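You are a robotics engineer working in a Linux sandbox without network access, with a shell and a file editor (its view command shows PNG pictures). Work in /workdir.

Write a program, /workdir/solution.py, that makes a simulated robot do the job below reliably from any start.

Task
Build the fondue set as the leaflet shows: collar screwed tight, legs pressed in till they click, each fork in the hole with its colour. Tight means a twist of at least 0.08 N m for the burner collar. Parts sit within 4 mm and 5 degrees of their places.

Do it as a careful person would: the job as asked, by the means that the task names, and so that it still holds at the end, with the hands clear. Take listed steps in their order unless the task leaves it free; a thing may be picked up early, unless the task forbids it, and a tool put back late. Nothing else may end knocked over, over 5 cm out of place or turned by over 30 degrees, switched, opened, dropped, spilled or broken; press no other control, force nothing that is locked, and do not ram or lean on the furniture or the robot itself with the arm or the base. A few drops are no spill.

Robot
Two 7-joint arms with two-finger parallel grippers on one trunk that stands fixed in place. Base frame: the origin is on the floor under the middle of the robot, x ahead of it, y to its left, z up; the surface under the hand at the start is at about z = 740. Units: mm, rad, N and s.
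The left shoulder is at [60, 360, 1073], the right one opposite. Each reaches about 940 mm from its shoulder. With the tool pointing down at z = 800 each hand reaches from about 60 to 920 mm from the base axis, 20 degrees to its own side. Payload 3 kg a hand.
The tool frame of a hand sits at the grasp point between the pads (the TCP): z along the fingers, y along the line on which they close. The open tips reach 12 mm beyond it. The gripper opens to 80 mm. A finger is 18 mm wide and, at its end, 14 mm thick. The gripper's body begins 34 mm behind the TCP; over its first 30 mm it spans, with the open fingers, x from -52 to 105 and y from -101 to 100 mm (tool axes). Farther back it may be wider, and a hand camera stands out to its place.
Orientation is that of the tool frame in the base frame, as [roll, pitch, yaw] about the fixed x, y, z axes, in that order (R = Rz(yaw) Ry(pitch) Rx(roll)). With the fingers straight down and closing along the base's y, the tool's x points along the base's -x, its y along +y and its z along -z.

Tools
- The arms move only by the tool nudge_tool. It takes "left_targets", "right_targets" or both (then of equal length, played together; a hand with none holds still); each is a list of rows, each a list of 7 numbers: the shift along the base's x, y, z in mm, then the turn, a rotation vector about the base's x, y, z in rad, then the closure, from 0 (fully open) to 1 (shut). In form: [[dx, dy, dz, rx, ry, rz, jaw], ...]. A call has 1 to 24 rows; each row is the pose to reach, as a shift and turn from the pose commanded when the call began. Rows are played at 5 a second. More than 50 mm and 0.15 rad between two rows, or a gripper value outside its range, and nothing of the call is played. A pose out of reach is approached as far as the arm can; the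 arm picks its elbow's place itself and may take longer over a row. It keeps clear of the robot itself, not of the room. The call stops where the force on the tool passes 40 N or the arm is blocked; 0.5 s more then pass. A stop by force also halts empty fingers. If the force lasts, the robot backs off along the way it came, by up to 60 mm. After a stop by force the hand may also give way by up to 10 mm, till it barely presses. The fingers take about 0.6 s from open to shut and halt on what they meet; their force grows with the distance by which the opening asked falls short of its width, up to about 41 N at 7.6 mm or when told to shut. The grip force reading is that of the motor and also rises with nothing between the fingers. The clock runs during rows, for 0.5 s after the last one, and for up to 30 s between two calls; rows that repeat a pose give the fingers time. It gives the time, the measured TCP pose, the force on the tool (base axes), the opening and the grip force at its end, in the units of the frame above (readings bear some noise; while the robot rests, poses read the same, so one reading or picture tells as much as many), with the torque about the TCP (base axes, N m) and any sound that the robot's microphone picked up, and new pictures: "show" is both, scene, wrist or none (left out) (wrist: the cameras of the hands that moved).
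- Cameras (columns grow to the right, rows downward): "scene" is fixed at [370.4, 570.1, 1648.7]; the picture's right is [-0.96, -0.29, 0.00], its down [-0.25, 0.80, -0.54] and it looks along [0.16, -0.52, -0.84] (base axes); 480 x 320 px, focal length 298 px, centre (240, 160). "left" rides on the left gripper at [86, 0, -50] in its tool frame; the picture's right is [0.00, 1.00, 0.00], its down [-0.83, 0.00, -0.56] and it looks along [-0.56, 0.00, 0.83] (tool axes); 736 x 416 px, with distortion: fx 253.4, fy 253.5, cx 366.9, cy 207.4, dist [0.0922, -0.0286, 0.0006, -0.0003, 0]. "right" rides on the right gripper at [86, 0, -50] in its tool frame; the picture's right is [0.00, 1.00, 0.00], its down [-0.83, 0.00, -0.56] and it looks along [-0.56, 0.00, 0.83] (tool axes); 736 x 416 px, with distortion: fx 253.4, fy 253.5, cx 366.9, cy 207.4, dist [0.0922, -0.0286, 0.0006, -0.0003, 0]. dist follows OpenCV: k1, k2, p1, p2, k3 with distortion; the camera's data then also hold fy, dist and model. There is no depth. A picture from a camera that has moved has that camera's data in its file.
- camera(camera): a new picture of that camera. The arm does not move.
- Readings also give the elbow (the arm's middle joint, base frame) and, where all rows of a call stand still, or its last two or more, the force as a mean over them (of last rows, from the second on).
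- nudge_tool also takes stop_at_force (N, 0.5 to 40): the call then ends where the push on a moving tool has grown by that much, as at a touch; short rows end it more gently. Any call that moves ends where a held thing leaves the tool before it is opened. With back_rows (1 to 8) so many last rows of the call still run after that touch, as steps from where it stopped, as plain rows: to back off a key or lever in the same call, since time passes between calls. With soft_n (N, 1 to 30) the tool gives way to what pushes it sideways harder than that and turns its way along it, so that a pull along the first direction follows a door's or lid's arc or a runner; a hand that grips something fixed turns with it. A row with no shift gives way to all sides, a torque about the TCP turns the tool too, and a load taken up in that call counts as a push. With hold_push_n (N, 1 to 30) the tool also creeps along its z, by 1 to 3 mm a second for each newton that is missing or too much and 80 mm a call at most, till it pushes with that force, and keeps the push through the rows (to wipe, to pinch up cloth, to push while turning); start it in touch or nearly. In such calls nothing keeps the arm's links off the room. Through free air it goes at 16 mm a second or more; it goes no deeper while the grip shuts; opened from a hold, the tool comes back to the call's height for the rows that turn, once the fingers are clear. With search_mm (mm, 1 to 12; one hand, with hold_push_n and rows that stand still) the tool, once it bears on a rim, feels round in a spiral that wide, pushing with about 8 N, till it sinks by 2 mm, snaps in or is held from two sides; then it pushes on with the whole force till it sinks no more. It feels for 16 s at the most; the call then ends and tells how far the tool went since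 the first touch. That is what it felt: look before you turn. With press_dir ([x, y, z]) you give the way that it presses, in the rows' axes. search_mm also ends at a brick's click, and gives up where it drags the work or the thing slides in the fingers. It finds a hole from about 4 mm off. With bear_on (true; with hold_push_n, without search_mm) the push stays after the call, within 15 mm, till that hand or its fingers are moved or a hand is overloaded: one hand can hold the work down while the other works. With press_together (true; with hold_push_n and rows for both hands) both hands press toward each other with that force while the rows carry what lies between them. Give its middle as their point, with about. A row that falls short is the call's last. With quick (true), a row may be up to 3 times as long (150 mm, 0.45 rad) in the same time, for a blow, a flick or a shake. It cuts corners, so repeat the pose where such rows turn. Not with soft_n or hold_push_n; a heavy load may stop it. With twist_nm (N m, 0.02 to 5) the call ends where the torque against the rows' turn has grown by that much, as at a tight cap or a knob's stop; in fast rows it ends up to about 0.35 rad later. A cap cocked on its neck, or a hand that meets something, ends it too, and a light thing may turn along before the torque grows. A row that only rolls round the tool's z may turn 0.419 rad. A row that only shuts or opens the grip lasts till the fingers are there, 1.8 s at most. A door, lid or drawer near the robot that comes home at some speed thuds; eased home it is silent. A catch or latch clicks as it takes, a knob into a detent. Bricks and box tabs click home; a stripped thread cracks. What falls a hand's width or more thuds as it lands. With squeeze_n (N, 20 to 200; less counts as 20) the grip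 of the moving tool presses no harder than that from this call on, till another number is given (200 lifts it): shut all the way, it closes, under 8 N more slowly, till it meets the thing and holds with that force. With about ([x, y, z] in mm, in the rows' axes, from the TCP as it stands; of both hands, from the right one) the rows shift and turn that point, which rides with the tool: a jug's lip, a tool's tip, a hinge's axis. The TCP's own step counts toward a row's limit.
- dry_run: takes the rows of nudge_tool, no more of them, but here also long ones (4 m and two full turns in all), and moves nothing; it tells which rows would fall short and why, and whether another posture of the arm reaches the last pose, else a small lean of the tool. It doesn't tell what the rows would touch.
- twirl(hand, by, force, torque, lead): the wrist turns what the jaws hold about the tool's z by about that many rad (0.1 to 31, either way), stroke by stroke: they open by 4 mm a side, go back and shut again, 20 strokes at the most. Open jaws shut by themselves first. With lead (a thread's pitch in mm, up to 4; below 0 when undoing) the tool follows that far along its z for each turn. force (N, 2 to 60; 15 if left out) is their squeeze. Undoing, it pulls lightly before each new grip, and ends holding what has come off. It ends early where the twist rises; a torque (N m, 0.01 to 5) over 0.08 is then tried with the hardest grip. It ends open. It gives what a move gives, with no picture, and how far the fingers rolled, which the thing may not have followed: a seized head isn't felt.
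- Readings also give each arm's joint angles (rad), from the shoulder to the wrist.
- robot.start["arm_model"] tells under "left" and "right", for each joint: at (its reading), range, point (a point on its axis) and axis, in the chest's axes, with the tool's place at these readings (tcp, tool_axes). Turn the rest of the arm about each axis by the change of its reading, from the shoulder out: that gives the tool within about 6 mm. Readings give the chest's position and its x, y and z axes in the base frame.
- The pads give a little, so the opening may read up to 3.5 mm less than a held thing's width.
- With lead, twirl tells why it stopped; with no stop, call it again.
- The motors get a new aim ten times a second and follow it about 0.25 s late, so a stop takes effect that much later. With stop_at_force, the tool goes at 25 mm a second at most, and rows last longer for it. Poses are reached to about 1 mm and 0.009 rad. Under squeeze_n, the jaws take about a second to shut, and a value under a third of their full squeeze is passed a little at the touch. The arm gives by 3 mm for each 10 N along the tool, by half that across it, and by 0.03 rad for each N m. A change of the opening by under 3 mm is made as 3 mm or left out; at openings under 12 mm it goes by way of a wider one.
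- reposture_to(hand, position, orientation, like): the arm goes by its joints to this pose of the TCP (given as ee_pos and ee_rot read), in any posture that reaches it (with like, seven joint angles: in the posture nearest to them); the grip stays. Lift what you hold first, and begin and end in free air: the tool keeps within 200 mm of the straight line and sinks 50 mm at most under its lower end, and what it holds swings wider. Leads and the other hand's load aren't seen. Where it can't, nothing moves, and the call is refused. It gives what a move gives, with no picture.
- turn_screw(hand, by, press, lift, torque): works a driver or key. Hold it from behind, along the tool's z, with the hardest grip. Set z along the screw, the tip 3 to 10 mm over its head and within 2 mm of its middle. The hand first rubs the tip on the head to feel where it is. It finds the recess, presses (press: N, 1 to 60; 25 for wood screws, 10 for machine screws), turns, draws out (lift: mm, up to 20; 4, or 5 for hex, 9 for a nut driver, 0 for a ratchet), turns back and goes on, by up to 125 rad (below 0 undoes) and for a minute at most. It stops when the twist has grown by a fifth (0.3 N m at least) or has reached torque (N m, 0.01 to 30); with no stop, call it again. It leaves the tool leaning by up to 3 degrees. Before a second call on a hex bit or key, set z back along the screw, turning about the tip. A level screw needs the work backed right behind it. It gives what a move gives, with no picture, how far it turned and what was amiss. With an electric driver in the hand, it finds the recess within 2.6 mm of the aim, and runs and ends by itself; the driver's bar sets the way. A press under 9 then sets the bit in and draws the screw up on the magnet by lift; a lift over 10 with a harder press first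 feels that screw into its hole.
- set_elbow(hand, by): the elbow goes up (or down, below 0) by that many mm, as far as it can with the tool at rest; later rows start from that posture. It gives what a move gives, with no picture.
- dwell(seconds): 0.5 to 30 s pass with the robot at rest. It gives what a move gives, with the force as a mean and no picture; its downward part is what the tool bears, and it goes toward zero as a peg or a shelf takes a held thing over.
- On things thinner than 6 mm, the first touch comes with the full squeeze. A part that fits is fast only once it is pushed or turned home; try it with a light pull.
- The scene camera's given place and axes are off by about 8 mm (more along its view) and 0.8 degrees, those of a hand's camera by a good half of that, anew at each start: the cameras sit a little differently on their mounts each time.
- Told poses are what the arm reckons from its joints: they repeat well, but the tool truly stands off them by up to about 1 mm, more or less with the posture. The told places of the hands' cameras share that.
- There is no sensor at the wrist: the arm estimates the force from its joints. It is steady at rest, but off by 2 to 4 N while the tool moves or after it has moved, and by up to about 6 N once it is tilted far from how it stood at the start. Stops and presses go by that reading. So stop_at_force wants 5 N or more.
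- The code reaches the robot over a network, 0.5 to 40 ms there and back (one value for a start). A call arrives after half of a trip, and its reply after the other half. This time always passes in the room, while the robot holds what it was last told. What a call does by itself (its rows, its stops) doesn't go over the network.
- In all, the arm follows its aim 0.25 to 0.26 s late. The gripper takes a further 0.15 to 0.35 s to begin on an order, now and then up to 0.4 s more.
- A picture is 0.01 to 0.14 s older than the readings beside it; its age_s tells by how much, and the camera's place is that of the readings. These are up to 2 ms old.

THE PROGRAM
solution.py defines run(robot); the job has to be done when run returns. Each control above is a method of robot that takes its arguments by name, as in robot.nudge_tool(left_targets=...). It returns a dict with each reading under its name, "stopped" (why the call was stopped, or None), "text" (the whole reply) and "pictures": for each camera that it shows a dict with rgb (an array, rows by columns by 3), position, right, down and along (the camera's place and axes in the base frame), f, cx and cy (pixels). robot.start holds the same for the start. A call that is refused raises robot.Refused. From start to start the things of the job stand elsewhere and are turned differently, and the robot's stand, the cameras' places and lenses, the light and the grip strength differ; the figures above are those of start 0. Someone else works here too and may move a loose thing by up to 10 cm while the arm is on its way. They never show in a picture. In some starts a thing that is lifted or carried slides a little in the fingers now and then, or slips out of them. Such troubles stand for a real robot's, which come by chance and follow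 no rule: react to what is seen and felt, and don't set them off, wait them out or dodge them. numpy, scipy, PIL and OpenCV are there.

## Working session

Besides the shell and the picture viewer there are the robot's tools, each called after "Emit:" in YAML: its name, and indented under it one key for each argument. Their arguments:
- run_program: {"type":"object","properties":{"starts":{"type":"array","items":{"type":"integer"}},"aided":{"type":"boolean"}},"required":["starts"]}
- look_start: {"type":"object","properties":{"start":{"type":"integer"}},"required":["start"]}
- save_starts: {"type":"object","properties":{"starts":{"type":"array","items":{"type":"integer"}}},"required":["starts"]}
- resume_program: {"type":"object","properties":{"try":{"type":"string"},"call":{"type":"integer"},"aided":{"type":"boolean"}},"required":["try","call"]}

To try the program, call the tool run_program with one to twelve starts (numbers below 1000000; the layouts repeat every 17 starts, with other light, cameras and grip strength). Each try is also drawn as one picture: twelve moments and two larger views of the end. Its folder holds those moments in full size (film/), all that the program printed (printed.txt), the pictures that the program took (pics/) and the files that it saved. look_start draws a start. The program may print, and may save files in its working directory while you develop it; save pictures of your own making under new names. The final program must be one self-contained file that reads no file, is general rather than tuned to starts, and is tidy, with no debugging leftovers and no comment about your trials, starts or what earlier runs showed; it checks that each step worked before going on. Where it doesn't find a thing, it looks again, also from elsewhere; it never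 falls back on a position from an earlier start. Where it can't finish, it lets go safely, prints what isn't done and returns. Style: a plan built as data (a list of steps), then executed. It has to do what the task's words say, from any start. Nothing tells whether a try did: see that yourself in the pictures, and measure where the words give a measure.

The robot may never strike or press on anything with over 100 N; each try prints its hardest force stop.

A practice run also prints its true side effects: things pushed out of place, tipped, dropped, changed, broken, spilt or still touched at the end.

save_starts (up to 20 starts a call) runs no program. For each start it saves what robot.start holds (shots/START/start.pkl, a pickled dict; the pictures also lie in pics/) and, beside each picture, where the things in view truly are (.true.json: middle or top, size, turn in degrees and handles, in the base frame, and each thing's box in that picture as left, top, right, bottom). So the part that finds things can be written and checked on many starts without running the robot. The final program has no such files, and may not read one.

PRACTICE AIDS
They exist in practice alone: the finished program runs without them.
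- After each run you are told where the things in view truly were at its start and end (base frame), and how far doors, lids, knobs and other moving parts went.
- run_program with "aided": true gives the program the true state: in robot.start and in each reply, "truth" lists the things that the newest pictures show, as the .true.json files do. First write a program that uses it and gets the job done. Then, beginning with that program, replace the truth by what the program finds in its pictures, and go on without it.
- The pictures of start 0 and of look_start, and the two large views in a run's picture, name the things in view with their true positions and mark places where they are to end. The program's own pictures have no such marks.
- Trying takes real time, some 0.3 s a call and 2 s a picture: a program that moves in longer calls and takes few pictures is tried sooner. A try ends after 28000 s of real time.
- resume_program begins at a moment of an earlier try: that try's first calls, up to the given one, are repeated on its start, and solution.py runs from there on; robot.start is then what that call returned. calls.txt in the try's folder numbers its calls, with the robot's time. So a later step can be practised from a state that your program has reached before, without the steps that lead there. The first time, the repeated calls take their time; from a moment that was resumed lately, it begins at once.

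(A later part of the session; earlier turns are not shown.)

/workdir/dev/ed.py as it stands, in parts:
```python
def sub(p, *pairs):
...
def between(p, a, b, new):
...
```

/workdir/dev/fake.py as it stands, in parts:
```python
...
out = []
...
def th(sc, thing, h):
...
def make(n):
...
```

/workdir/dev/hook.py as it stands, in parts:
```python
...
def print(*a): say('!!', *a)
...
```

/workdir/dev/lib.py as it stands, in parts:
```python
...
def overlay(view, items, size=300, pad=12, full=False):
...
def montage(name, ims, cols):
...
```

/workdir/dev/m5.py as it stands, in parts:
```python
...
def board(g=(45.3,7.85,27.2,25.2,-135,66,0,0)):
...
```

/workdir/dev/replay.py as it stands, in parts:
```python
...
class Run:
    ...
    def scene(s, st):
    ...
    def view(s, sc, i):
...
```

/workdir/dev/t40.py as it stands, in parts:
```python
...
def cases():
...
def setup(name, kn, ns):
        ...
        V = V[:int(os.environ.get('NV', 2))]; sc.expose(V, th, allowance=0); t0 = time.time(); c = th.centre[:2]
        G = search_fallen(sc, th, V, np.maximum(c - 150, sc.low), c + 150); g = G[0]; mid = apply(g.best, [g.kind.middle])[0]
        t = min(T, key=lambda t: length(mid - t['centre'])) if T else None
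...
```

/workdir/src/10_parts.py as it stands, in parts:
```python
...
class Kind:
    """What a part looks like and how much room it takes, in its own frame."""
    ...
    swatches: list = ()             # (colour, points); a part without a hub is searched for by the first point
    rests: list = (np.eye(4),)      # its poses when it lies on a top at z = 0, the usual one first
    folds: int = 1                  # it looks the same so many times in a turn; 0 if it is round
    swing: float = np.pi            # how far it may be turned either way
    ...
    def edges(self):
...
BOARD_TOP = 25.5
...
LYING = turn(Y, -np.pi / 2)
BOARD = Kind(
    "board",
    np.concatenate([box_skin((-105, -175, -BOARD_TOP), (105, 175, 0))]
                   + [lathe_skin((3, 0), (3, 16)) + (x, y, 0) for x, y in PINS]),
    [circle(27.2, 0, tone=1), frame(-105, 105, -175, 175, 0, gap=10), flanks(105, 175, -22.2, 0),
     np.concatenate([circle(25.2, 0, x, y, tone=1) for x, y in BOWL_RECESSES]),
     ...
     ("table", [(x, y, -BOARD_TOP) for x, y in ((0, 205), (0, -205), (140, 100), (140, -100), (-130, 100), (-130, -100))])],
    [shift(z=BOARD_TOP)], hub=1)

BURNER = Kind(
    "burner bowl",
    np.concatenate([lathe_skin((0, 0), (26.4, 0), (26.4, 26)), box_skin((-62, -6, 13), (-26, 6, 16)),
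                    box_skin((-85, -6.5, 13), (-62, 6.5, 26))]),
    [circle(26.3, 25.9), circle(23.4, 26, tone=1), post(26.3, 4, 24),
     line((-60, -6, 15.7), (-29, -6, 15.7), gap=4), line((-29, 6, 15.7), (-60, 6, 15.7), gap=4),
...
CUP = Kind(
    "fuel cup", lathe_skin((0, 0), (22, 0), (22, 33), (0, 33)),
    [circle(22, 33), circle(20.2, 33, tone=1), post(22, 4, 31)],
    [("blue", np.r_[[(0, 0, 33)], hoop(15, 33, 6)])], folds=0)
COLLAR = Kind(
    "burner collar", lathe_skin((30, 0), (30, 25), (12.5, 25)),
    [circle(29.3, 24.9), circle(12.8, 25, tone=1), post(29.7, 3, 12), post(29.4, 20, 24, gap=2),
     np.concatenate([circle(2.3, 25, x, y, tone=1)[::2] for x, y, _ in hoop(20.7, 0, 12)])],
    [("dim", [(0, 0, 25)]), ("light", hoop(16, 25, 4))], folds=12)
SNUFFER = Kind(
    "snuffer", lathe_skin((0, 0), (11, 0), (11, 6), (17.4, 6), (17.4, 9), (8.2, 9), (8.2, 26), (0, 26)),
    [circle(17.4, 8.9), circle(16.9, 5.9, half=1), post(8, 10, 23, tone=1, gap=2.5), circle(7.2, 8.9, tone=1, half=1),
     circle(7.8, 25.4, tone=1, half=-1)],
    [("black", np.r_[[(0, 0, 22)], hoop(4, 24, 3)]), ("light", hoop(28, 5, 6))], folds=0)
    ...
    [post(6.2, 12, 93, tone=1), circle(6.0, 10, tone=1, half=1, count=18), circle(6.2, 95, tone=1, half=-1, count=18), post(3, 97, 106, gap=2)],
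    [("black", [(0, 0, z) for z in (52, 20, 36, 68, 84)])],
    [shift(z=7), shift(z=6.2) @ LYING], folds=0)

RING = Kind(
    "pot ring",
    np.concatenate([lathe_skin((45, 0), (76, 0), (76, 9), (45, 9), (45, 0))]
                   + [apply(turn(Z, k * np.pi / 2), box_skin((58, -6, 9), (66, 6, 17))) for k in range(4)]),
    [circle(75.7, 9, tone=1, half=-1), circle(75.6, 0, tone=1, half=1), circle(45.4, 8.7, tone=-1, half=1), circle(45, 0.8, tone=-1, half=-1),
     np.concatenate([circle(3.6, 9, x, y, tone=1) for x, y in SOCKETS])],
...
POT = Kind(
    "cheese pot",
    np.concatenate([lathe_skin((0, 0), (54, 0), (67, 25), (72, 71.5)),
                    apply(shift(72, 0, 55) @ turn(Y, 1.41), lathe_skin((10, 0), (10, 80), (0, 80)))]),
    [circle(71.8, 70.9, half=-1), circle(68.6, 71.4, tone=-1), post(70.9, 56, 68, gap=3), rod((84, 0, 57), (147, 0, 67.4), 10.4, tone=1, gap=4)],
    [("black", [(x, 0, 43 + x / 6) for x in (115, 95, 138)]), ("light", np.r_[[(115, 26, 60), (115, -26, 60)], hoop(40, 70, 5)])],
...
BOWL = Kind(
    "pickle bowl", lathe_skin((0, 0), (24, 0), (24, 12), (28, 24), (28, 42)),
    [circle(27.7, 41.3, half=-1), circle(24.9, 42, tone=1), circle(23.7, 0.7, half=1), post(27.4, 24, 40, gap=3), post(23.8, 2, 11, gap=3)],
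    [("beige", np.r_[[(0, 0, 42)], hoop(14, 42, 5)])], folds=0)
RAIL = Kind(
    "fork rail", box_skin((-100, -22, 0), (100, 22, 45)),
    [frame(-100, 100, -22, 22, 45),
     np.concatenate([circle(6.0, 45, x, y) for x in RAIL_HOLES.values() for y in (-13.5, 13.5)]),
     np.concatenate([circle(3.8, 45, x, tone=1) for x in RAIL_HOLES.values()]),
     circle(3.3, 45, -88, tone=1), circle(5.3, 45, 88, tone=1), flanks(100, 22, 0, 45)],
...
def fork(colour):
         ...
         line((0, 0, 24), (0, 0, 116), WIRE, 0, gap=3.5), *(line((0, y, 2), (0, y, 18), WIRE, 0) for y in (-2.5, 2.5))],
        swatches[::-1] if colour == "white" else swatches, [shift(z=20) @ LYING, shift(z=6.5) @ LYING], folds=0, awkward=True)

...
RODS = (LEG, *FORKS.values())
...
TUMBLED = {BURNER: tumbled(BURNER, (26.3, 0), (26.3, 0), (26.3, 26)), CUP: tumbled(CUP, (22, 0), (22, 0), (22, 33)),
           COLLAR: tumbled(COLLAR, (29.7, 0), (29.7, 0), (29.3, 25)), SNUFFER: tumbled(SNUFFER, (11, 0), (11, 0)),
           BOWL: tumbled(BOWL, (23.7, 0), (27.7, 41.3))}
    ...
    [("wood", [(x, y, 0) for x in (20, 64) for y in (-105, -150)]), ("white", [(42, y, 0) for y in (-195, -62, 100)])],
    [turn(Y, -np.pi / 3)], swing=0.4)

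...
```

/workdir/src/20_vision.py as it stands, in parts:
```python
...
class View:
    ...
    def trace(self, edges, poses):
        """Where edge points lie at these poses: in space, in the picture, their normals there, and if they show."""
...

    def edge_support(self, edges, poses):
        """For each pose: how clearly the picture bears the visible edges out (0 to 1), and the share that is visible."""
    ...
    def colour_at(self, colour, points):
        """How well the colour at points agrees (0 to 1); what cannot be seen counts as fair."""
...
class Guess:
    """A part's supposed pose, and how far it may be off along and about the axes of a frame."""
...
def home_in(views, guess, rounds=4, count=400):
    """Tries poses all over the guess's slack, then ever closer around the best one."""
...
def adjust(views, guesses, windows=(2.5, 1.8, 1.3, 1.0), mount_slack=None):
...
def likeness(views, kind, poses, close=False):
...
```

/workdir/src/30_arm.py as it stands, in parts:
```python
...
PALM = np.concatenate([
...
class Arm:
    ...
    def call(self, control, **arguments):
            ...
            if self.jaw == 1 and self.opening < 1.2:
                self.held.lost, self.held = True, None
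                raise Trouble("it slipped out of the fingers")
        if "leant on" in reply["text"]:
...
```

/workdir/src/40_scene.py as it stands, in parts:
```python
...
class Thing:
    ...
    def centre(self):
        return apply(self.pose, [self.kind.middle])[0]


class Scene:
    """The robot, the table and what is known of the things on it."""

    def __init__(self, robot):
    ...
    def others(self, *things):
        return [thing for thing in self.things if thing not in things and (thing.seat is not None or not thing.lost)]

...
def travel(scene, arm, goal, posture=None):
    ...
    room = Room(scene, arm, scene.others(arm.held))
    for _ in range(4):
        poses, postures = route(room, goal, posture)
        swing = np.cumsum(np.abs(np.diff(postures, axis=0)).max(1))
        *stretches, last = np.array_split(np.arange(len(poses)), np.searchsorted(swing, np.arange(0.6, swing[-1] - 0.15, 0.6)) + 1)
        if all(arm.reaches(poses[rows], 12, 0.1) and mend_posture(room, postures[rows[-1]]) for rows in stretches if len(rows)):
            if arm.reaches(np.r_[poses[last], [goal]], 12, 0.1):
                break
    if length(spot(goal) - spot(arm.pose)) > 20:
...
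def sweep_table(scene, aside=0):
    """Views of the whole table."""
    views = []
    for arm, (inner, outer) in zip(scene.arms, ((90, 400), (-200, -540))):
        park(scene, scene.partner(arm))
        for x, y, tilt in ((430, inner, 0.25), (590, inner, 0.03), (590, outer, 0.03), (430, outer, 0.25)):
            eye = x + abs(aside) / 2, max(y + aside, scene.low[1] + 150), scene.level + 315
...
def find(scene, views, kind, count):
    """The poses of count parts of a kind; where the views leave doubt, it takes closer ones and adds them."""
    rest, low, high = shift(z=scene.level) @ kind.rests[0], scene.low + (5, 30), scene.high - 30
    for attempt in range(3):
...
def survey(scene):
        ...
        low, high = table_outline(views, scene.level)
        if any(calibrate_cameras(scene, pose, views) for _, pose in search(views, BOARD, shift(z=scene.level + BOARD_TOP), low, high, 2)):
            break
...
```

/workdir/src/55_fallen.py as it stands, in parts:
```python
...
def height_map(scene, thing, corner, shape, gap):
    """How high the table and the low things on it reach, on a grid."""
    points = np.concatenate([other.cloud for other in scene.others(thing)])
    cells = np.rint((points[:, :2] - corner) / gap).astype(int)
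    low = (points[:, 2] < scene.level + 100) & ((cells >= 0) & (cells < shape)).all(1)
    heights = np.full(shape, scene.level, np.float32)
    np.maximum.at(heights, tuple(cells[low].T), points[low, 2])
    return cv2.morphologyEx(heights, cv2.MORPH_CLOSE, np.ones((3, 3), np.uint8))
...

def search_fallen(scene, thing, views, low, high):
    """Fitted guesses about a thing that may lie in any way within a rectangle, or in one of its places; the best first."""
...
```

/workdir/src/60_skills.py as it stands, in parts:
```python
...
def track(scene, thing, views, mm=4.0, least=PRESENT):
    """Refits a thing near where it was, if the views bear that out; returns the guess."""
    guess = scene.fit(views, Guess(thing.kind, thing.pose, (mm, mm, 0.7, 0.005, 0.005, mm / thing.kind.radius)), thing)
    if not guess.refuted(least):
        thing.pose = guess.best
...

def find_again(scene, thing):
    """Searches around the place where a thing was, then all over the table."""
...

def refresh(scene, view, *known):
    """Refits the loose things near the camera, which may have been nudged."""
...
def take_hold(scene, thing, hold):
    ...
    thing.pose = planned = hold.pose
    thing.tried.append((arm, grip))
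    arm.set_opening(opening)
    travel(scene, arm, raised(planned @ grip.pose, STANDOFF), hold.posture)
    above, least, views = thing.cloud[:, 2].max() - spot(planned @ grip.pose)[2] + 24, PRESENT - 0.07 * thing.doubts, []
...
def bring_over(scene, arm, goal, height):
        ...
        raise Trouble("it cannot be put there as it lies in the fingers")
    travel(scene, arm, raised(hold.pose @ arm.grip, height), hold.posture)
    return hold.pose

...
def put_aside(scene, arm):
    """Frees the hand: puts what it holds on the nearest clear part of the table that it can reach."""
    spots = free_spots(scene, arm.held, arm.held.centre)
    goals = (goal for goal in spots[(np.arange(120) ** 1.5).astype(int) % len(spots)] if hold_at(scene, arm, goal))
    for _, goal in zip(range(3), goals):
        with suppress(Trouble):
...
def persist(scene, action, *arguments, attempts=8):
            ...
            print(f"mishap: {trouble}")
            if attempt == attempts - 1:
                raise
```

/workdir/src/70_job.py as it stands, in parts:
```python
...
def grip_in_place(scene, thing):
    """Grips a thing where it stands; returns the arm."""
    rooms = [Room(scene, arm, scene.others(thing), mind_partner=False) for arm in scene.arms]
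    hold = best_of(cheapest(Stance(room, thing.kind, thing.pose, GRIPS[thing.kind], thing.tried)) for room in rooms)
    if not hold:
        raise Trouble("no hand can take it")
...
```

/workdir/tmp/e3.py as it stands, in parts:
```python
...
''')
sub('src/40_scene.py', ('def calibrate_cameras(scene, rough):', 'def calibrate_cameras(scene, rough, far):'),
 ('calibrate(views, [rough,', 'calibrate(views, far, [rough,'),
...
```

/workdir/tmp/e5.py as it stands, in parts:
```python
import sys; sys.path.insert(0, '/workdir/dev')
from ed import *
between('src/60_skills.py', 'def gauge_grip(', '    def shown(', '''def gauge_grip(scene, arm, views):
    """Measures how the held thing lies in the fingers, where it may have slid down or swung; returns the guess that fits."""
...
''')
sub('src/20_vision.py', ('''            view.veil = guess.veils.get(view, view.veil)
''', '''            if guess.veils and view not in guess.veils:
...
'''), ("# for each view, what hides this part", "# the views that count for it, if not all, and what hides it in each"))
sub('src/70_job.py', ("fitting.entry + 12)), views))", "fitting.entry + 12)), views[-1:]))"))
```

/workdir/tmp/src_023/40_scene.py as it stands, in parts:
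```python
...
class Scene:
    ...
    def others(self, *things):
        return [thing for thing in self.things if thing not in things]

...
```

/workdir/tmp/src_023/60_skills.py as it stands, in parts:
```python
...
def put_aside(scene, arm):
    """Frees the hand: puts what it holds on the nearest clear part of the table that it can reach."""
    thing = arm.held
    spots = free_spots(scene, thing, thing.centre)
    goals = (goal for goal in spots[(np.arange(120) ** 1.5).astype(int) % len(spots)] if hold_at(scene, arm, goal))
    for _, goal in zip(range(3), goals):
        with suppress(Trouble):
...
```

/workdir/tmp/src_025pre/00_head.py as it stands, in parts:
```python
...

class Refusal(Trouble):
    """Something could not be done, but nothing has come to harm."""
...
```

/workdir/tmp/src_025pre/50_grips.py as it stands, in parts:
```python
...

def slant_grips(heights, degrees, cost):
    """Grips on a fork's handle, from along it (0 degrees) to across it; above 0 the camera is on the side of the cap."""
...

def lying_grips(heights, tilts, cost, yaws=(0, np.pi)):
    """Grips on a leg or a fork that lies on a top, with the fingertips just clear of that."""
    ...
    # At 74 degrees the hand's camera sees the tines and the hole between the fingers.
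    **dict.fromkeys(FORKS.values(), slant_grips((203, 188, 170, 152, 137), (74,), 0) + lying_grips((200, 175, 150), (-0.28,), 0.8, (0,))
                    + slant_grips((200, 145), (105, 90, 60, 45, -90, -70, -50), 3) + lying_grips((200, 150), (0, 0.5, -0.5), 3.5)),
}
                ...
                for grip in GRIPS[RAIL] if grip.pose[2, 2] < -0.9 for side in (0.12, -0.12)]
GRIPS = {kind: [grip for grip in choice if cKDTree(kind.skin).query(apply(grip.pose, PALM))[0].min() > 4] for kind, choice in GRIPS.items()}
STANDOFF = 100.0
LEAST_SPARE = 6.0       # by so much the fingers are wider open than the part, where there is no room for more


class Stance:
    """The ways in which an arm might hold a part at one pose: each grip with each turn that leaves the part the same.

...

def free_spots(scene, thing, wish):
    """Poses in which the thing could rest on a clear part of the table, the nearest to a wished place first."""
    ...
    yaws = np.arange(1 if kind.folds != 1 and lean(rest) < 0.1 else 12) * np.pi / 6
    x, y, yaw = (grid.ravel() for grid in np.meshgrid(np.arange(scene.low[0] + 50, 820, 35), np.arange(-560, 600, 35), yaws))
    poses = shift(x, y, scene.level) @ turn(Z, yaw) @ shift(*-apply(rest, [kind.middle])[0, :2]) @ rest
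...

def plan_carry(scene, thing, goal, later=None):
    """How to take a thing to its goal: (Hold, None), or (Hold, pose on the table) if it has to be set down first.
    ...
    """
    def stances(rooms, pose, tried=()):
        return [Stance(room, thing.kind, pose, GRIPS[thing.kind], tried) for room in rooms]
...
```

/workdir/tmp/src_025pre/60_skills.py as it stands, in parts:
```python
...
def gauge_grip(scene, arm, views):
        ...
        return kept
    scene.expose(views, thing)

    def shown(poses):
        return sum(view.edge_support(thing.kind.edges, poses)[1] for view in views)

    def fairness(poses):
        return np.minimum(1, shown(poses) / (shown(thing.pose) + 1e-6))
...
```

View /workdir/tmp/a.png

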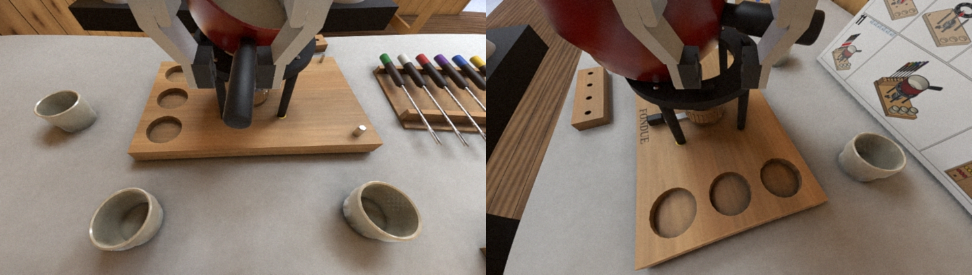

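```bash
cd /workdir; python3 - <<'E'
import sys; sys.path.insert(0,'/workdir/dev')
from ed import *
# one rest per kind
sub('src/10_parts.py',
 ("    rests: list = (np.eye(4),)      # its poses when it lies on a top at z = 0, the usual one first\n",
  "    rest: np.ndarray = field(default_factory=shift)     # its pose when it is laid out on a top at z = 0\n"),
 ("    [shift(z=BOARD_TOP)], hub=1)","    shift(z=BOARD_TOP), hub=1)"),
 ("""(52, 20, 36, 68, 84)])],
    [shift(z=7), shift(z=6.2) @ LYING], folds=0)""","""(52, 20, 36, 68, 84)])], folds=0)"""),
 ("[shift(z=20) @ LYING, shift(z=6.5) @ LYING], folds=0, awkward=True)","shift(z=20) @ LYING, folds=0, awkward=True)"),
 ("[turn(Y, -np.pi / 3)], swing=0.4)","turn(Y, -np.pi / 3), swing=0.4)"))
sub('src/30_arm.py',
 ("""                self.held.lost, self.held = True, None
""","""                self.held.pose = raised(self.held.pose, -1000)      # somewhere below
                self.held.lost, self.held = True, None
"""))
sub('src/40_scene.py',
 ("shift(z=scene.level) @ kind.rests[0]","raised(kind.rest, scene.level)"),
 ("shift(z=scene.level + BOARD_TOP), low, high, 2)","raised(BOARD.rest, scene.level), low, high, 2)"),
 ("if thing not in things and (thing.seat is not None or not thing.lost)]","if thing not in things]"),
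 ("""        return apply(self.pose, [self.kind.middle])[0]
""","""        return apply(self.pose, [self.kind.middle])[0]

    @property
    def toppled(self):
        return self.kind in TUMBLED and lean(self.pose) > 0.6
"""))
between('src/50_grips.py','def slant_grips','def lying_grips','''def slant_grips(heights, degrees, width, spare, cost=0.0, yaws=(0,)):
    """Grips on a part's axis, from along it (0 degrees) to across it and beyond; above 0 the camera is toward its top."""
    return [Grip(shift(z=height) @ turn(Z, yaw) @ turn(Y, np.radians(angle)) @ DOWN @ shift(z=-4), width, width + spare,
                 cost + max(height - 170, 0) / 80) for height, angle, yaw in product(heights, degrees, yaws)]


''')
sub('src/50_grips.py',
 ("slant_grips((203, 188, 170, 152, 137), (74,), 0) +","slant_grips((203, 188, 170, 152, 137), (74,), 12.3, 7) +"),
 ("(105, 90, 60, 45, -90, -70, -50), 3)","(105, 90, 60, 45, -90, -70, -50), 12.3, 7, 3)"),
 ("""GRIPS = {kind: [grip for grip in choice if cKDTree(kind.skin).query(apply(grip.pose, PALM))[0].min() > 4] for kind, choice in GRIPS.items()}
""","""GRIPS = {kind: [grip for grip in choice if cKDTree(kind.skin).query(apply(grip.pose, PALM))[0].min() > 4] for kind, choice in GRIPS.items()}
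SLANTS = [side * angle for side in (1, -1) for angle in (22, 30, 38, 46, 54, 64, 75, 105, 120, 135, 150)]
RIGHTING_GRIPS = {
    kind: [grip for grip in slant_grips((height,), SLANTS, width, 14, 0, np.arange(0, 6.2, np.pi / 12) if kind is BURNER else (0,))
           if cKDTree(kind.skin).query(apply(grip.pose, hand_skin(grip.opening)))[0].min() > 1]
    for kind, height, width in ((BURNER, 14, 53), (CUP, 18, 44), (COLLAR, 14, 58), (SNUFFER, 21, 16), (BOWL, 30, 56))}
"""))
between('src/50_grips.py','def free_spots','    x, y, yaw','''def free_spots(scene, thing, wish, pitch=None):
    """Poses in which the thing could rest on a clear part of the table, the nearest to a wished place first."""
    kind = thing.kind
    rest = turn(Y, np.pi / 2 * (kind in RODS) if pitch is None else pitch)
    rest = raised(rest, -apply(rest, kind.skin)[:, 2].min())
    yaws = np.arange(1 if kind.folds != 1 and lean(rest) < 0.1 else 12) * np.pi / 6
''')
sub('src/50_grips.py',("""def plan_carry(scene, thing, goal, later=None):""","""def some_of(spots, count):
    \"\"\"The first few spots, and ever fewer of the later ones.\"\"\"
    picks = (np.arange(count) ** 1.6).astype(int)
    return spots[picks[picks < len(spots)]]


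def stances(scene, thing, pose, choice=None, obstacles=None):
    \"\"\"The Stance of each arm at a pose of the thing.\"\"\"
    return [Stance(Room(scene, arm, obstacles or scene.others(thing), mind_partner=False), thing.kind, pose,
                   choice or GRIPS[thing.kind], thing.tried if pose is thing.pose else ()) for arm in scene.arms]


def plan_carry(scene, thing, goal, later=None):"""))
between('src/50_grips.py','    def stances(rooms, pose, tried=()):',None,'''    picks, puts = stances(scene, thing, thing.pose), stances(scene, thing, goal, obstacles=later)
    direct = best_of(map(cheapest, stances(scene, thing, thing.pose, obstacles=later) if later else picks, puts))
    firsts, lasts = best_of(map(cheapest, picks)), best_of(map(cheapest, puts))
    if not firsts or not lasts:
        raise Trouble(f"no hand can {'put it in place' if firsts else 'take it'}")
    best, stop, worth = direct, None, direct.cost - 1.2 if direct else np.inf
    for tried, pose in enumerate(some_of(free_spots(scene, thing, (thing.centre + spot(goal)) / 2 - (80, 0, 0)), 90)):
        if worth < lasts.cost + 0.7 + 0.05 * tried:
            break
        stops = stances(scene, thing, pose, obstacles=later)
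        second = best_of(map(cheapest, stops, puts))
        if second and second.cost < worth:
            first = best_of(map(cheapest, picks, stances(scene, thing, pose) if later else stops))
            if first and first.cost - firsts.cost < worth:
                best, stop, worth = first, pose, max(second.cost, first.cost - firsts.cost)
    if not best:
        raise Trouble("there is no way to carry it")
    return best, stop


def plan_righting(scene, thing):
    """How to turn a toppled thing onto its foot, else onto the edge of that, else onto its side: (Hold, pose on the table)."""
    choice = RIGHTING_GRIPS[thing.kind]
    picks = stances(scene, thing, thing.pose, choice)
    for pitch in (0, 0.4, np.pi / 2) if best_of(map(cheapest, picks)) else ():
        for pose in some_of(free_spots(scene, thing, thing.centre, pitch), 20):
            hold = best_of(map(cheapest, picks, stances(scene, thing, pose, choice)))
            if hold:
                return hold, pose
    raise Trouble("it cannot be turned upright")
''')
sub('src/55_fallen.py',
 ('''    """How high the table and the low things on it reach, on a grid."""
    points = np.concatenate([other.cloud for other in scene.others(thing)])
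''','''    """How high the things reach on which this one may land, on a grid; it may get under the ring, unless it is the pot."""
    points = np.concatenate([other.cloud for other in scene.others(thing, *scene.built(RING, POT) * (thing.kind is not POT))])
'''),
 ("low = (points[:, 2] < scene.level + 100) & ((cells >= 0) & (cells < shape)).all(1)","inside = ((cells >= 0) & (cells < shape)).all(1)"),
 ("tuple(cells[low].T), points[low, 2])","tuple(cells[inside].T), points[inside, 2])"))
between('src/55_fallen.py','def search_fallen',None,'''def search_fallen(scene, thing, views, point, reach):
    """The evidence for the best pose of a thing that may lie in any way near a point, or in one of its places, and that pose."""
    kind = core = TUMBLED.get(thing.kind, thing.kind)
    low, high = np.maximum(point[:2] - reach, scene.low), np.minimum(point[:2] + reach, scene.high)
    if kind is not RAIL and kind not in RODS:
        width = kind.skin[:, 1].max() + 1
        core = Kind(kind.name, kind.skin[length(kind.skin[:, :2]) < width], [kind.edges[length(kind.edges[:, :2]) < width]], folds=0)
    gap = 3 + core.radius / 100
    scene.expose(views, thing, allowance=4)
    poses = thing.places + [pose for _, pose in search(views, thing.kind, raised(kind.rest, scene.level), low, high, 1) if kind not in RODS]
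    if thing is not scene.board:
        landed = np.concatenate([sift(views, core, stack, 10) for stack in landings(scene, thing, core, low, high, gap)])
        spins = turn(Z, np.arange(0, 2 * np.pi, gap / kind.radius) if kind.folds else [0])
        for pose in landed[best_apart(core, landed, evidence(views, core.edges, landed), 14)]:
            poses.append(pose @ spins[np.argmax(evidence(views, kind.edges, pose @ spins))])
    known, found = cKDTree(np.concatenate([other.cloud for other in scene.others(thing, scene.board)])), [(0, None)]
    for pose in poses:
        guess = Guess(kind, pose, np.repeat((gap, gap / kind.radius), 3) * 0.7)
        home_in(views, guess, 3, 250)
        adjust(views, [guess], (2, 1.2))
        if np.mean(known.query(apply(guess.best, kind.skin))[0] < 3) < 0.3:
            tint = np.mean([[view.colour_at(colour, apply(guess.best, points)).mean() for colour, points in kind.swatches] for view in views])
            found.append((evidence(views, kind.edges, guess.best) * tint * (1.3 if lean(guess.best) < 0.1 else 1), guess.best))
    return max(found, key=lambda each: each[0])


def settled(scene, kind, pose):
    """A measured pose, made exact where it is nearly that of a part that stands or lies on the table."""
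    clearance = apply(pose, kind.skin)[:, 2].min() - scene.level
    if abs(clearance) < 5 and lean(pose) < 0.06:
        return shift(*spot(pose)[:2], scene.level) @ turn(Z, heading(pose)) @ kind.rest
    return raised(pose, -clearance) if clearance < 3 else pose


def find_again(scene, thing):
    """Searches around the place where a thing was, then all over the table; what turns up gets a second look."""
    def view_of(point, distances):
        with suppress(Refusal):
            views.append(look_at(scene, nearest_arm(scene, point), point, views[-1:], distances, 1.0))

    last = np.r_[thing.centre[:2], max(thing.centre[2], scene.level + 20)]
    grid = [np.r_[x, y, scene.level + 20] for x in scene.low[0] + np.array([130, 390]) for y in np.arange(scene.low[1] + 130, scene.high[1], 260)]
    for point in [last, last, *sorted(grid, key=lambda each: length(each - last))]:
        views = views if point is last and thing.doubts < 0 else []
        for _ in range(2):
            view_of(point, (290, 340, 400))
        weight, pose = search_fallen(scene, thing, views, point, 160) if len(views) > 1 else (0, None)
        if weight > 0.06:
            middle = apply(pose, [thing.kind.middle])[0]
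            view_of(middle, (200, 260, 330))
            weight, pose = search_fallen(scene, thing, views, middle, 30)
        if weight > 0.1:
            thing.pose, thing.lost = settled(scene, thing.kind, pose), False
            return scene.place_board(scene.board.pose)
    raise Missing(f"the {thing.kind.name} cannot be found")
''')
sub('src/55_fallen.py',("""    for point in [last, last, *sorted(grid, key=lambda each: length(each - last))]:
        views = views if point is last and thing.doubts < 0 else []
""","""    views = []
    for point in [last, last, *sorted(grid, key=lambda each: length(each - last))]:
        del views[0 if point is not last else 2:]
"""))
sub('src/00_head.py',('''class Refusal(Trouble):''','''class Missing(Trouble):
    """A part is nowhere to be seen; trying again is of no use."""


class Refusal(Trouble):'''))
between('src/60_skills.py','def find_again','def refresh','')
sub('src/60_skills.py',
 ("    guess = scene.fit(views, Guess(thing.kind, thing.pose, (mm, mm, 0.7, 0.005, 0.005, mm / thing.kind.radius)), thing)\n",
  "    kind = TUMBLED[thing.kind] if thing.toppled else thing.kind\n    guess = scene.fit(views, Guess(kind, thing.pose, (mm, mm, 0.7, 0.005, 0.005, mm / kind.radius)), thing)\n"),
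 ("""    thing.tried.append((arm, grip))
""","""    thing.tried.append((arm, grip))
    thing.places.append(planned)
"""),
 ("""    travel(scene, arm, raised(hold.pose @ arm.grip, height), hold.posture)
""","""    arm.held.places.append(hold.pose)
    travel(scene, arm, raised(hold.pose @ arm.grip, height), hold.posture)
"""),
 ("""    spots = free_spots(scene, arm.held, arm.held.centre)
    goals = (goal for goal in spots[(np.arange(120) ** 1.5).astype(int) % len(spots)] if hold_at(scene, arm, goal))
""","""    thing = arm.held
    goals = (goal for pitch in (None, np.pi / 2)[:1 + (thing.kind in TUMBLED)]
             for goal in some_of(free_spots(scene, thing, thing.centre, pitch), 100) if hold_at(scene, arm, goal))
"""),
 ("if attempt == attempts - 1:","if attempt == attempts - 1 or isinstance(trouble, Missing):"))
sub('src/70_job.py',
 ("""    for _ in range(4):
        hold, stop = plan_carry(scene, thing, goal)
        pick(scene, thing, hold)
        if stop is None:
            return hold.arm
        set_down(scene, hold.arm, stop)
""","""    for _ in range(6):
        toppled = thing.toppled
        hold, stop = plan_righting(scene, thing) if toppled else plan_carry(scene, thing, goal)
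        pick(scene, thing, hold)
        if stop is None:
            return hold.arm
        set_down(scene, hold.arm, stop)
        if toppled:
            find_again(scene, thing)
"""),
 ("""    rooms = [Room(scene, arm, scene.others(thing), mind_partner=False) for arm in scene.arms]
    hold = best_of(cheapest(Stance(room, thing.kind, thing.pose, GRIPS[thing.kind], thing.tried)) for room in rooms)
""","""    hold = best_of(map(cheapest, stances(scene, thing, thing.pose)))
"""))
between('dev/t40.py',"        G = search_fallen",None,'''        w, P = search_fallen(sc, th, V, th.centre, 160)
        if P is None: print(i, name, kn, 'none'); continue
        P = settled(sc, th.kind, P); K = TUMBLED.get(th.kind, th.kind); mid = apply(P, [K.middle])[0]
        t = min(T, key=lambda t: length(mid - t['centre'])) if T else None
        print(i, name[2:], kn, ns[0], f'{time.time() - t0:.0f}s ev {w:.2f}', 'lk %.2f' % likeness(V, K, P, True), f'lean {np.degrees(lean(P)):.0f}', t and (t['tilt'], (mid - t['centre']).round(1)), flush=True)
        ims += [overlay(v, [(K, P)], 200, 25) for v in V[:2]]
    montage(os.environ.get('O', 'a'), ims, min(8, len(ims)))
''')
E
grep -n "rests" src/*.py dev/hook.py dev/fake.py; cd dev; (O=a OMP_NUM_THREADS=1 timeout 550 python3 t40.py 0 6 19 20 21 22 > ../tmp/o1 2>&1 &  O=b OMP_NUM_THREADS=1 timeout 550 python3 t40.py 23 24 25 26 32 41 42 > ../tmp/o2 2>&1; wait); cat ../tmp/o1 ../tmp/o2
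```

```text
0 3_start10 cheese pot 296 6s ev 0.05 lk 0.36 lean 0 (29, array([  39.6,  146.7, -109.1]))
6 3_start4 purple fork 726 25s ev 0.27 lk 0.60 lean 90 (90, array([-0.3, -1.2,  1. ]))
19 4_start13 burner bowl 85 33s ev 0.36 lk 0.77 lean 0 (0, array([-0.9,  1.4,  0.1]))
20 4_start14 burner bowl 85 27s ev 0.32 lk 0.66 lean 0 (0, array([-1.9, -0.9,  0.2]))
21 4_start14 burner bowl 103 25s ev 0.31 lk 0.65 lean 0 (0, array([-1.1, -1.1,  0.2]))
22 4_start14 stand leg 319 11s ev 0.14 lk 0.46 lean 88 None
23 4_start14 stand leg 338 12s ev 0.04 lk 0.36 lean 68 None
24 4_start15 burner bowl 91 36s ev 0.16 lk 0.61 lean 0 (0, array([139.2,  92.9,   0.9]))
25 4_start15 pickle bowl 237 36s ev 0.31 lk 0.72 lean 0 (0, array([-0.7,  1.4,  0.9]))
26 4_start15 pickle bowl 509 29s ev 0.18 lk 0.68 lean 88 (86, array([ 0.2, -0.1,  3.8]))
32 4_start15 pickle bowl 758 30s ev 0.18 lk 0.70 lean 88 (86, array([ 0.4, -0.1,  3.7]))
41 4_start16 pickle bowl 395 35s ev 0.40 lk 0.75 lean 0 (0, array([-1.2,  3.5, -0.4]))
42 4_start27 red fork 1161 8s ev 0.33 lk 0.68 lean 90 (90, array([ 0.9,  0.4, -0.4]))
```

```bash
cd /workdir/dev; cat > t42.py <<'E'
from t40 import *
import lib
C = cases(); ims = []
for i in map(int, sys.argv[1:]):
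    R, sc, th, V, T = setup(*C[i]); V = V[:2]
    ev0 = lib.evidence; log = []
    def ev(views, edges, poses):
        r = ev0(views, edges, poses)
        if poses.ndim == 2: log.append((float(r), poses))
        return r
    lib.evidence = ev; w, P = search_fallen(sc, th, V, th.centre, 160); lib.evidence = ev0
    K = TUMBLED.get(th.kind, th.kind); print(th.centre, T[:1], [(round(e, 2), apply(p, [K.middle])[0].round().tolist(), int(np.degrees(lean(p)))) for e, p in sorted(log, key=lambda e: -e[0])[:5]])
    ims += [overlay(v, [(K, P)], 300, 40) for v in V]
montage('a', ims, 4)
E
OMP_NUM_THREADS=1 python3 t42.py 22 24
```

```text
[463.82 109.88 837.04] [] [(0.18, [477.0, 236.0, 770.0], 88), (0.17, [470.0, 238.0, 770.0], 92), (0.14, [508.0, 261.0, 770.0], 90), (0.14, [486.0, 234.0, 771.0], 88), (0.1, [501.0, 228.0, 771.0], 83)]
[ 606.68 -390.96  753.98] [{'name': 'burner bowl', 'centre': [546.0, -380.0, 753.0], 'size': [53.0, 112.0, 27.0], 'yaw': -68.0, 'tilt': 0, 'foot_top_z': [740.0, 767.0]}] [(0.2, [685.0, -287.0, 754.0], 1), (0.16, [545.0, -379.0, 756.0], 178), (0.15, [650.0, -318.0, 788.0], 109), (0.12, [550.0, -380.0, 759.0], 65), (0.12, [623.0, -311.0, 776.0], 109)]
```

View /workdir/tmp/a.png

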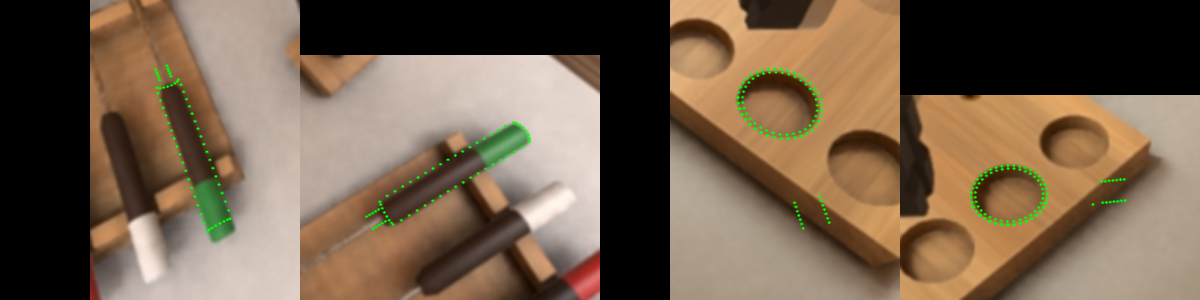

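```bash
cd /workdir; python3 - <<'E'
import sys; sys.path.insert(0,'/workdir/dev')
from ed import *
sub('src/20_vision.py',('''    def edge_support(self, edges, poses):''','''    def blank_out(self, edges, pose):
        """Takes the edges of a known thing out of the picture, so that nothing else is credited with them."""
        points, pixels, normals, seen = self.trace(edges, pose)
        along = normals[:, ::-1] * (4, -4) * self.focal / length(points - spot(self.camera))[:, None]
        cv2.polylines(self.slopes, np.rint(np.stack([pixels - along, pixels + along], 1)[seen]).astype(np.int32), False, 0, 3)

    def edge_support(self, edges, poses):'''))
sub('src/55_fallen.py',("""    scene.expose(views, thing, allowance=4)
    poses = thing.places + [pose for _, pose in search(views, thing.kind, raised(kind.rest, scene.level), low, high, 1) if kind not in RODS]
""","""    scene.expose(views, thing)
    for view, other in product(views, scene.others(thing)):
        if other.kind.outlines:
            view.blank_out(other.kind.edges, other.pose)
    poses = thing.places + [pose for _, pose in search(views, thing.kind, raised(kind.rest, scene.level), low, high, 2) if kind not in RODS]
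"""),
("""        for pose in landed[best_apart(core, landed, evidence(views, core.edges, landed), 14)]:
""","""        if thing.kind in TUMBLED:
            spins = np.r_[spins, shift(z=2 * core.middle[2]) @ turn(X, np.pi) @ spins]
        for pose in landed[best_apart(core, landed, evidence(views, core.edges, landed), 14)]:
"""))
E
cd dev; (O=a OMP_NUM_THREADS=1 timeout 550 python3 t40.py 6 19 20 21 22 > ../tmp/o1 2>&1 &  O=b OMP_NUM_THREADS=1 timeout 550 python3 t40.py 23 24 25 26 41 42 > ../tmp/o2 2>&1; wait); cat ../tmp/o1 ../tmp/o2; sed -n 1,200p fake.py
```

```text
6 3_start4 purple fork 726 22s ev 0.27 lk 0.60 lean 90 (90, array([-0.3, -1.2,  1. ]))
19 4_start13 burner bowl 85 35s ev 0.36 lk 0.77 lean 0 (0, array([-0.9,  1.4,  0.1]))
20 4_start14 burner bowl 85 30s ev 0.33 lk 0.66 lean 0 (0, array([-1.7, -1. ,  0.2]))
21 4_start14 burner bowl 103 28s ev 0.31 lk 0.65 lean 0 (0, array([-1.1, -1.1,  0.2]))
22 4_start14 stand leg 319 12s ev 0.03 lk 0.31 lean 82 None
23 4_start14 stand leg 338 12s ev 0.03 lk 0.57 lean 90 None
24 4_start15 burner bowl 91 37s ev 0.34 lk 0.70 lean 0 (0, array([-0.7,  0.1,  0.9]))
25 4_start15 pickle bowl 237 38s ev 0.31 lk 0.72 lean 0 (0, array([-0.7,  1.4,  0.9]))
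26 4_start15 pickle bowl 509 31s ev 0.18 lk 0.68 lean 88 (86, array([ 0.2, -0.1,  3.8]))
41 4_start16 pickle bowl 395 37s ev 0.40 lk 0.75 lean 0 (0, array([-1.2,  3.5, -0.4]))
42 4_start27 red fork 1161 9s ev 0.33 lk 0.68 lean 90 (90, array([ 0.9,  0.4, -0.4]))
# offline kinematic run of the whole plan on the true layouts
import warnings; warnings.simplefilter("ignore")
from t11 import *
import lib, traceback
class Kin:
    class Refused(Exception): pass
    def __init__(s, sc): s.sc = sc; s.start = sc.robot.start; s.rows = 0; s.width = 0
    def camera(s, camera): return {'pictures': {camera: dict(s.start['pictures'][camera], rgb=np.zeros((8, 8, 3)))}}
    def put(s, arm, pose, q):
        n = arm.name; return {n + '_ee_pos': spot(pose), n + '_ee_rot': Rotation.from_matrix(pose[:3, :3]).as_euler('xyz'), n + '_joint angles': q, 'stopped': None, 'text': ''}
    def nudge_tool(s, **k):
        arm = s.sc.arms['right_targets' in k]; rows = np.array(k[arm.name + '_targets']); assert len(rows) <= 24
        d = np.diff(np.r_[np.zeros((1, 7)), rows], axis=0); R = Rotation.from_rotvec(np.r_[np.zeros((1, 3)), rows[:, 3:6]])
        assert length(d[:, :3]).max() <= 50 and (R[1:] * R[:-1].inv()).magnitude().max() <= .15, (length(d[:, :3]).max(), (R[1:] * R[:-1].inv()).magnitude().max())
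        q = arm.joints; p0 = arm.pose; s.rows += len(rows) + 2.5
        for r in rows[np.unique(np.r_[np.arange(2, len(rows), 3), len(rows) - 1])]:
            P = turn(r[3:6]) @ p0; P[:3, 3] = spot(p0) + r[:3]
            q, l = arm.track(P[None], q[None], 5); q = q[0]
        if l[0] < -0.02: q, l = arm.track(P[None], q[None], 12); q = q[0]
        if l[0] < -0.02: q = np.clip(q, arm.low, arm.high); P = arm.chain(q[None])[2][0]
        out = s.put(arm, P, q); op = 80 * (1 - rows[-1, 6])
        out[arm.name + '_opening'] = (arm.opening if arm.held else s.width) if rows[-1, 6] == 1 else op
        if k.get('hold_push_n') == 30: out['heard'] = 'snap'
        return out
    def reposture_to(s, hand, position, orientation, like):
        arm = s.sc.arms[hand == 'right']; return s.put(arm, arm.pose, np.array(like))
    def twirl(s, hand, **k): return {'text': 'twist at the wrist rose', 'stopped': None, hand + '_opening': 70}
def feel(arm, goal, force=8, pace=4):
    arm.play(glide(arm.pose, raised(goal, {7: 12 + 5.5 * (arm.held is not None and arm.held.kind is COLLAR), 6: 4}.get(force, 0)), 10)); return force != 8
Arm.feel = feel; Scene.fit = lambda sc, v, g, *a: (setattr(g, 'merit', .8), g)[1]; Scene.expose = lambda *a, **k: None; lib.gauge_grip = lambda sc, arm, v: Guess(arm.held.kind, arm.held.pose, (1,) * 6); lib.adjust = lambda *a: None
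def fa(sc, th): th.lost = False
lib.find_again = fa
out = []
lib.print = lambda *a: out.append('[!! ' + ' '.join(map(str, a)).replace('mishap: ', '') + ']')
_th = lib.take_hold
def th(sc, thing, h):
    sc.robot.width = h.grip.width; k = thing.kind
    out.append(f'{k.name[:3] if k in FORKS.values() else k.name.split()[-1][:3]}{h.arm.name[0].upper()}{h.cost:.1f}' + (f'({np.degrees(np.arccos(-h.grip.pose[2,2])):.0f},{h.grip.pose[2,3]:.0f})' if k in FORKS.values() else ''))
    return _th(sc, thing, h)
lib.take_hold = th
_sd = lib.set_down
def sd(*a): out.append('>'); return _sd(*a)
lib.set_down = sd
_la = lib.look_at
def la(sc, arm, point, earlier=(), *a):
    try: v = _la(sc, arm, point, earlier, *a)
    except Trouble: out.append('[noview]'); raise
    s = point - spot(v.camera); d = length(s)
    ang = np.degrees(np.arccos(abs(unit(s[:2]) @ unit((point - spot(earlier[0].camera))[:2])))) if len(earlier) else 90
    if d > 220 or ang < 50: out.append(f'{{{d:.0f},{ang:.0f}}}')
    return v
lib.look_at = la
def make(n):
    sc = cached(n); sc.robot = Kin(sc)
    for a in sc.arms: a.robot = sc.robot
    return sc
if __name__ == '__main__':
    for n in map(int, sys.argv[1:]):
        sc = make(n); out.clear(); t0 = time.time()
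        try:
            for st in PLAN[1:]: st.action(sc, st.fittings)
            withdraw(sc)
        except Exception as e: out.append('FAILED ' + (str(e) if isinstance(e, Trouble) else traceback.format_exc()[-700:]))
        o = ' '.join(out); sys.stdout.write(f'{n}: {o[o.find("snu"):] if "!!" not in o[:o.find("snu")] else o} | {sc.robot.rows / 5:.0f}s sim {time.time() - t0:.0f}s\n'.replace('leg', '')); sys.stdout.flush()
```

```bash
cd /workdir/dev; cat > t43.py <<'E'
from fake import *
import fake
def fa(sc, th):
    th.lost = False
    if th.kind in TUMBLED and lean(th.pose) < .5: th.pose = shift(*th.centre[:2], sc.level)
lib.find_again = fa
FIT = [f for st in PLAN if st.action is build_in for f in st.fittings]
rng = np.random.default_rng(int(sys.argv[1])); res = {}
for idx, pitch in eval(sys.argv[2]):
  for rep in range(int(sys.argv[3])):
    n = int(rng.integers(17)); sc = make(n)
    for f in FIT[:idx]:
        t = nearest(sc.things, f.kind, f.goal(sc)); sc.set_seat(t, f.seat)
    f = FIT[idx]; t = nearest(sc.things, f.kind, f.goal(sc)); a, b = t.centre, spot(f.goal(sc))
    tree = cKDTree(np.concatenate([o.cloud for o in sc.others(t)]))
    for _ in range(500):
        c = a + rng.random() * (b - a) + rng.normal(0, 40, 3); P = turn(Z, rng.random() * 6.28) @ turn(Y, np.radians(pitch)) @ turn(Z, rng.random() * 6.28) @ shift(*-t.kind.middle)
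        on = (np.abs(apply(inverse(sc.board.pose), [c])[0, :2]) < (105, 175)).all()
        t.pose = shift(c[0], c[1], sc.level + 25.5 * on - apply(P, t.kind.skin)[:, 2].min() + .01) @ P
        cl = t.cloud; inb = (np.abs(apply(inverse(sc.board.pose), cl)[:, :2]) < (105, 175)).all(1)
        oth = cKDTree(np.concatenate([o.cloud for o in sc.others(t, sc.board)]))
        if oth.query(cl)[0].min() > 3 and (on or not inb.any()) and cl[:, 0].min() > sc.low[0]: break
    c = t.centre; out.clear(); t0 = time.time()
    try: persist(sc, put_in, f, t, attempts=3); ok = 'ok'
    except Exception as e: ok = 'FAIL' if isinstance(e, Trouble) else traceback.format_exc()[-500:]
    print(idx, pitch, f'L{n}', c.round(), apply(inverse(sc.board.pose), [c])[0, :2].round(), ok, re.sub(r'\{.*?\} ?', '', ' '.join(out))[:130], f'{time.time() - t0:.0f}s', flush=True) if (re := __import__('re')) else 0
E
sed -i 's/^from fake import \*/from fake import *\nfrom builtins import print/' t43.py
(OMP_NUM_THREADS=1 timeout 560 python3 t43.py 1 "[(12,90),(12,180),(1,90),(2,90)]" 5 > ../tmp/o1 2>&1 & OMP_NUM_THREADS=1 timeout 560 python3 t43.py 2 "[(4,90),(7,90),(17,90),(3,118)]" 5 > ../tmp/o2 2>&1; wait); cat ../tmp/o1 ../tmp/o2
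```

```text
12 90 L8 [ 794. -130.  768.] [131.  20.] FAIL [!! it cannot be turned upright] [!! it cannot be turned upright] [!! it cannot be turned upright] 1s
12 90 L8 [ 756. -122.  793.] [93. 28.] FAIL [!! it cannot be turned upright] [!! it cannot be turned upright] [!! it cannot be turned upright] 1s
12 90 L9 [538. -59. 794.] [ -6. -69.] FAIL [!! it cannot be turned upright] [!! it cannot be turned upright] [!! it cannot be turned upright] 2s
12 90 L13 [ 598. -159.  793.] [-76. -70.] FAIL [!! it cannot be turned upright] [!! it cannot be turned upright] [!! it cannot be turned upright] 1s
12 90 L9 [788. 164. 768.] [244. 154.] ok bowL0.6 > bowL1.0 > bowL0.8 > bowL0.9 22s
12 180 L10 [701. 152. 761.] [147. 102.] ok bowL1.6 > bowL0.9 > bowL0.7 23s
12 180 L8 [ 835. -209.  761.] [172. -59.] FAIL [!! it cannot be turned upright] [!! it cannot be turned upright] [!! it cannot be turned upright] 2s
12 180 L0 [828.   4. 761.] [162.  31.] FAIL [!! it cannot be turned upright] [!! it cannot be turned upright] [!! it cannot be turned upright] 3s
12 180 L12 [ 530. -118.  787.] [ -91. -104.] ok bowR0.6 > bowR1.9 > bowR0.3 25s
12 180 L5 [792. 320. 761.] [130. 315.] ok bowL1.4 > bowL2.6 > bowL0.9 17s
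1 90 L15 [ 620. -237.  787.] [ -43. -102.] ok cupR0.6 > cupR0.4 19s
1 90 L2 [ 610. -123.  787.] [ -51. -131.] ok cupR0.6 > cupR0.5 3s
1 90 L5 [ 564. -146.  788.] [ -81. -158.] ok cupR0.6 > cupR0.4 20s
1 90 L6 [ 608. -193.  788.] [ -62. -126.] ok cupR0.7 > cupR0.4 16s
1 90 L6 [ 588. -135.  787.] [-78. -67.] ok cupR0.6 [!! the right arm fell short] cupR1.4 [!! the right arm fell short] cupL1.4 > cupR0.4 7s
2 90 L4 [ 601. -163.  795.] [-55. -54.] FAIL [!! it cannot be turned upright] [!! it cannot be turned upright] [!! it cannot be turned upright] 0s
2 90 L6 [ 639. -108.  795.] [-26. -43.] ok colR0.9 > colR0.6 8s
2 90 L9 [369.  51. 770.] [-175.   41.] FAIL [!! it cannot be turned upright] [!! it cannot be turned upright] [!! it cannot be turned upright] 0s
2 90 L10 [399. -29. 770.] [-161.  -68.] ok colR0.6 > colR0.7 2s
2 90 L13 [ 547. -145.  770.] [-127.  -52.] FAIL [!! it cannot be turned upright] [!! it cannot be turned upright] [!! it cannot be turned upright] 0s
4 90 L14 [508. -76. 746.] [-123.  -19.] FAIL [!! no hand can take it] [!! no hand can take it] [!! no hand can take it] 2s
4 90 L4 [644. -45. 772.] [-12.  64.] FAIL [!! no hand can take it] [!! no hand can take it] [!! no hand can take it] 2s
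4 90 L0 [568.  54. 771.] [-97.  86.] ok legL3.1 5s
4 90 L3 [ 525. -199.  746.] [-138.    1.] FAIL [!! no hand can take it] [!! no hand can take it] [!! no hand can take it] 2s
4 90 L8 [686. -82. 772.] [23. 68.] FAIL [!! no hand can take it] [!! no hand can take it] [!! no hand can take it] 2s
7 90 L11 [567.  13. 772.] [-93. 107.] ok legR2.9 5s
7 90 L3 [ 510. -171.  746.] [-153.   29.] ok legR3.5 > legR2.3 7s
7 90 L8 [600.  73. 746.] [-63. 223.] FAIL [!! no hand can take it] [!! no hand can take it] [!! no hand can take it] 2s
7 90 L1 [496. -41. 772.] [-64. -50.] ok legR4.8 > legR2.3 9s
7 90 L7 [537.  82. 746.] [-133.   70.] ok legR3.4 6s
17 90 L9 [525. 230. 746.] [-19. 220.] ok greL8.9(61,200) > greL1.7(74,200)  9s
17 90 L15 [617.  54. 746.] [-40. 189.] FAIL [!! no hand can take it] [!! no hand can take it] [!! no hand can take it] 5s
17 90 L2 [647. 256. 747.] [-14. 248.] FAIL [!! no hand can take it] [!! no hand can take it] [!! no hand can take it] 4s
17 90 L4 [617. 144. 746.] [-39. 253.] FAIL [!! no hand can take it] [!! no hand can take it] [!! no hand can take it] 4s
17 90 L1 [563. 217. 746.] [  3. 208.] FAIL [!! no hand can take it] [!! no hand can take it] [!! no hand can take it] 5s
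3 118 L2 [539.  58. 753.] [-122.   50.] FAIL [!! it cannot be turned upright] [!! it cannot be turned upright] [!! it cannot be turned upright] 1s
3 118 L1 [392.  23. 753.] [-168.   14.] FAIL [!! it cannot be turned upright] [!! it cannot be turned upright] [!! it cannot be turned upright] 1s
3 118 L2 [659. 119. 779.] [ -2. 111.] ok snuL2.9 > snuL1.7 > snuL0.6 19s
3 118 L15 [ 473. -135.  753.] [-188.    2.] FAIL [!! it cannot be turned upright] [!! it cannot be turned upright] [!! it cannot be turned upright] 1s
3 118 L11 [507. -43. 753.] [-153.   51.] FAIL [!! it cannot be turned upright] [!! it cannot be turned upright] [!! it cannot be turned upright] 1s
```

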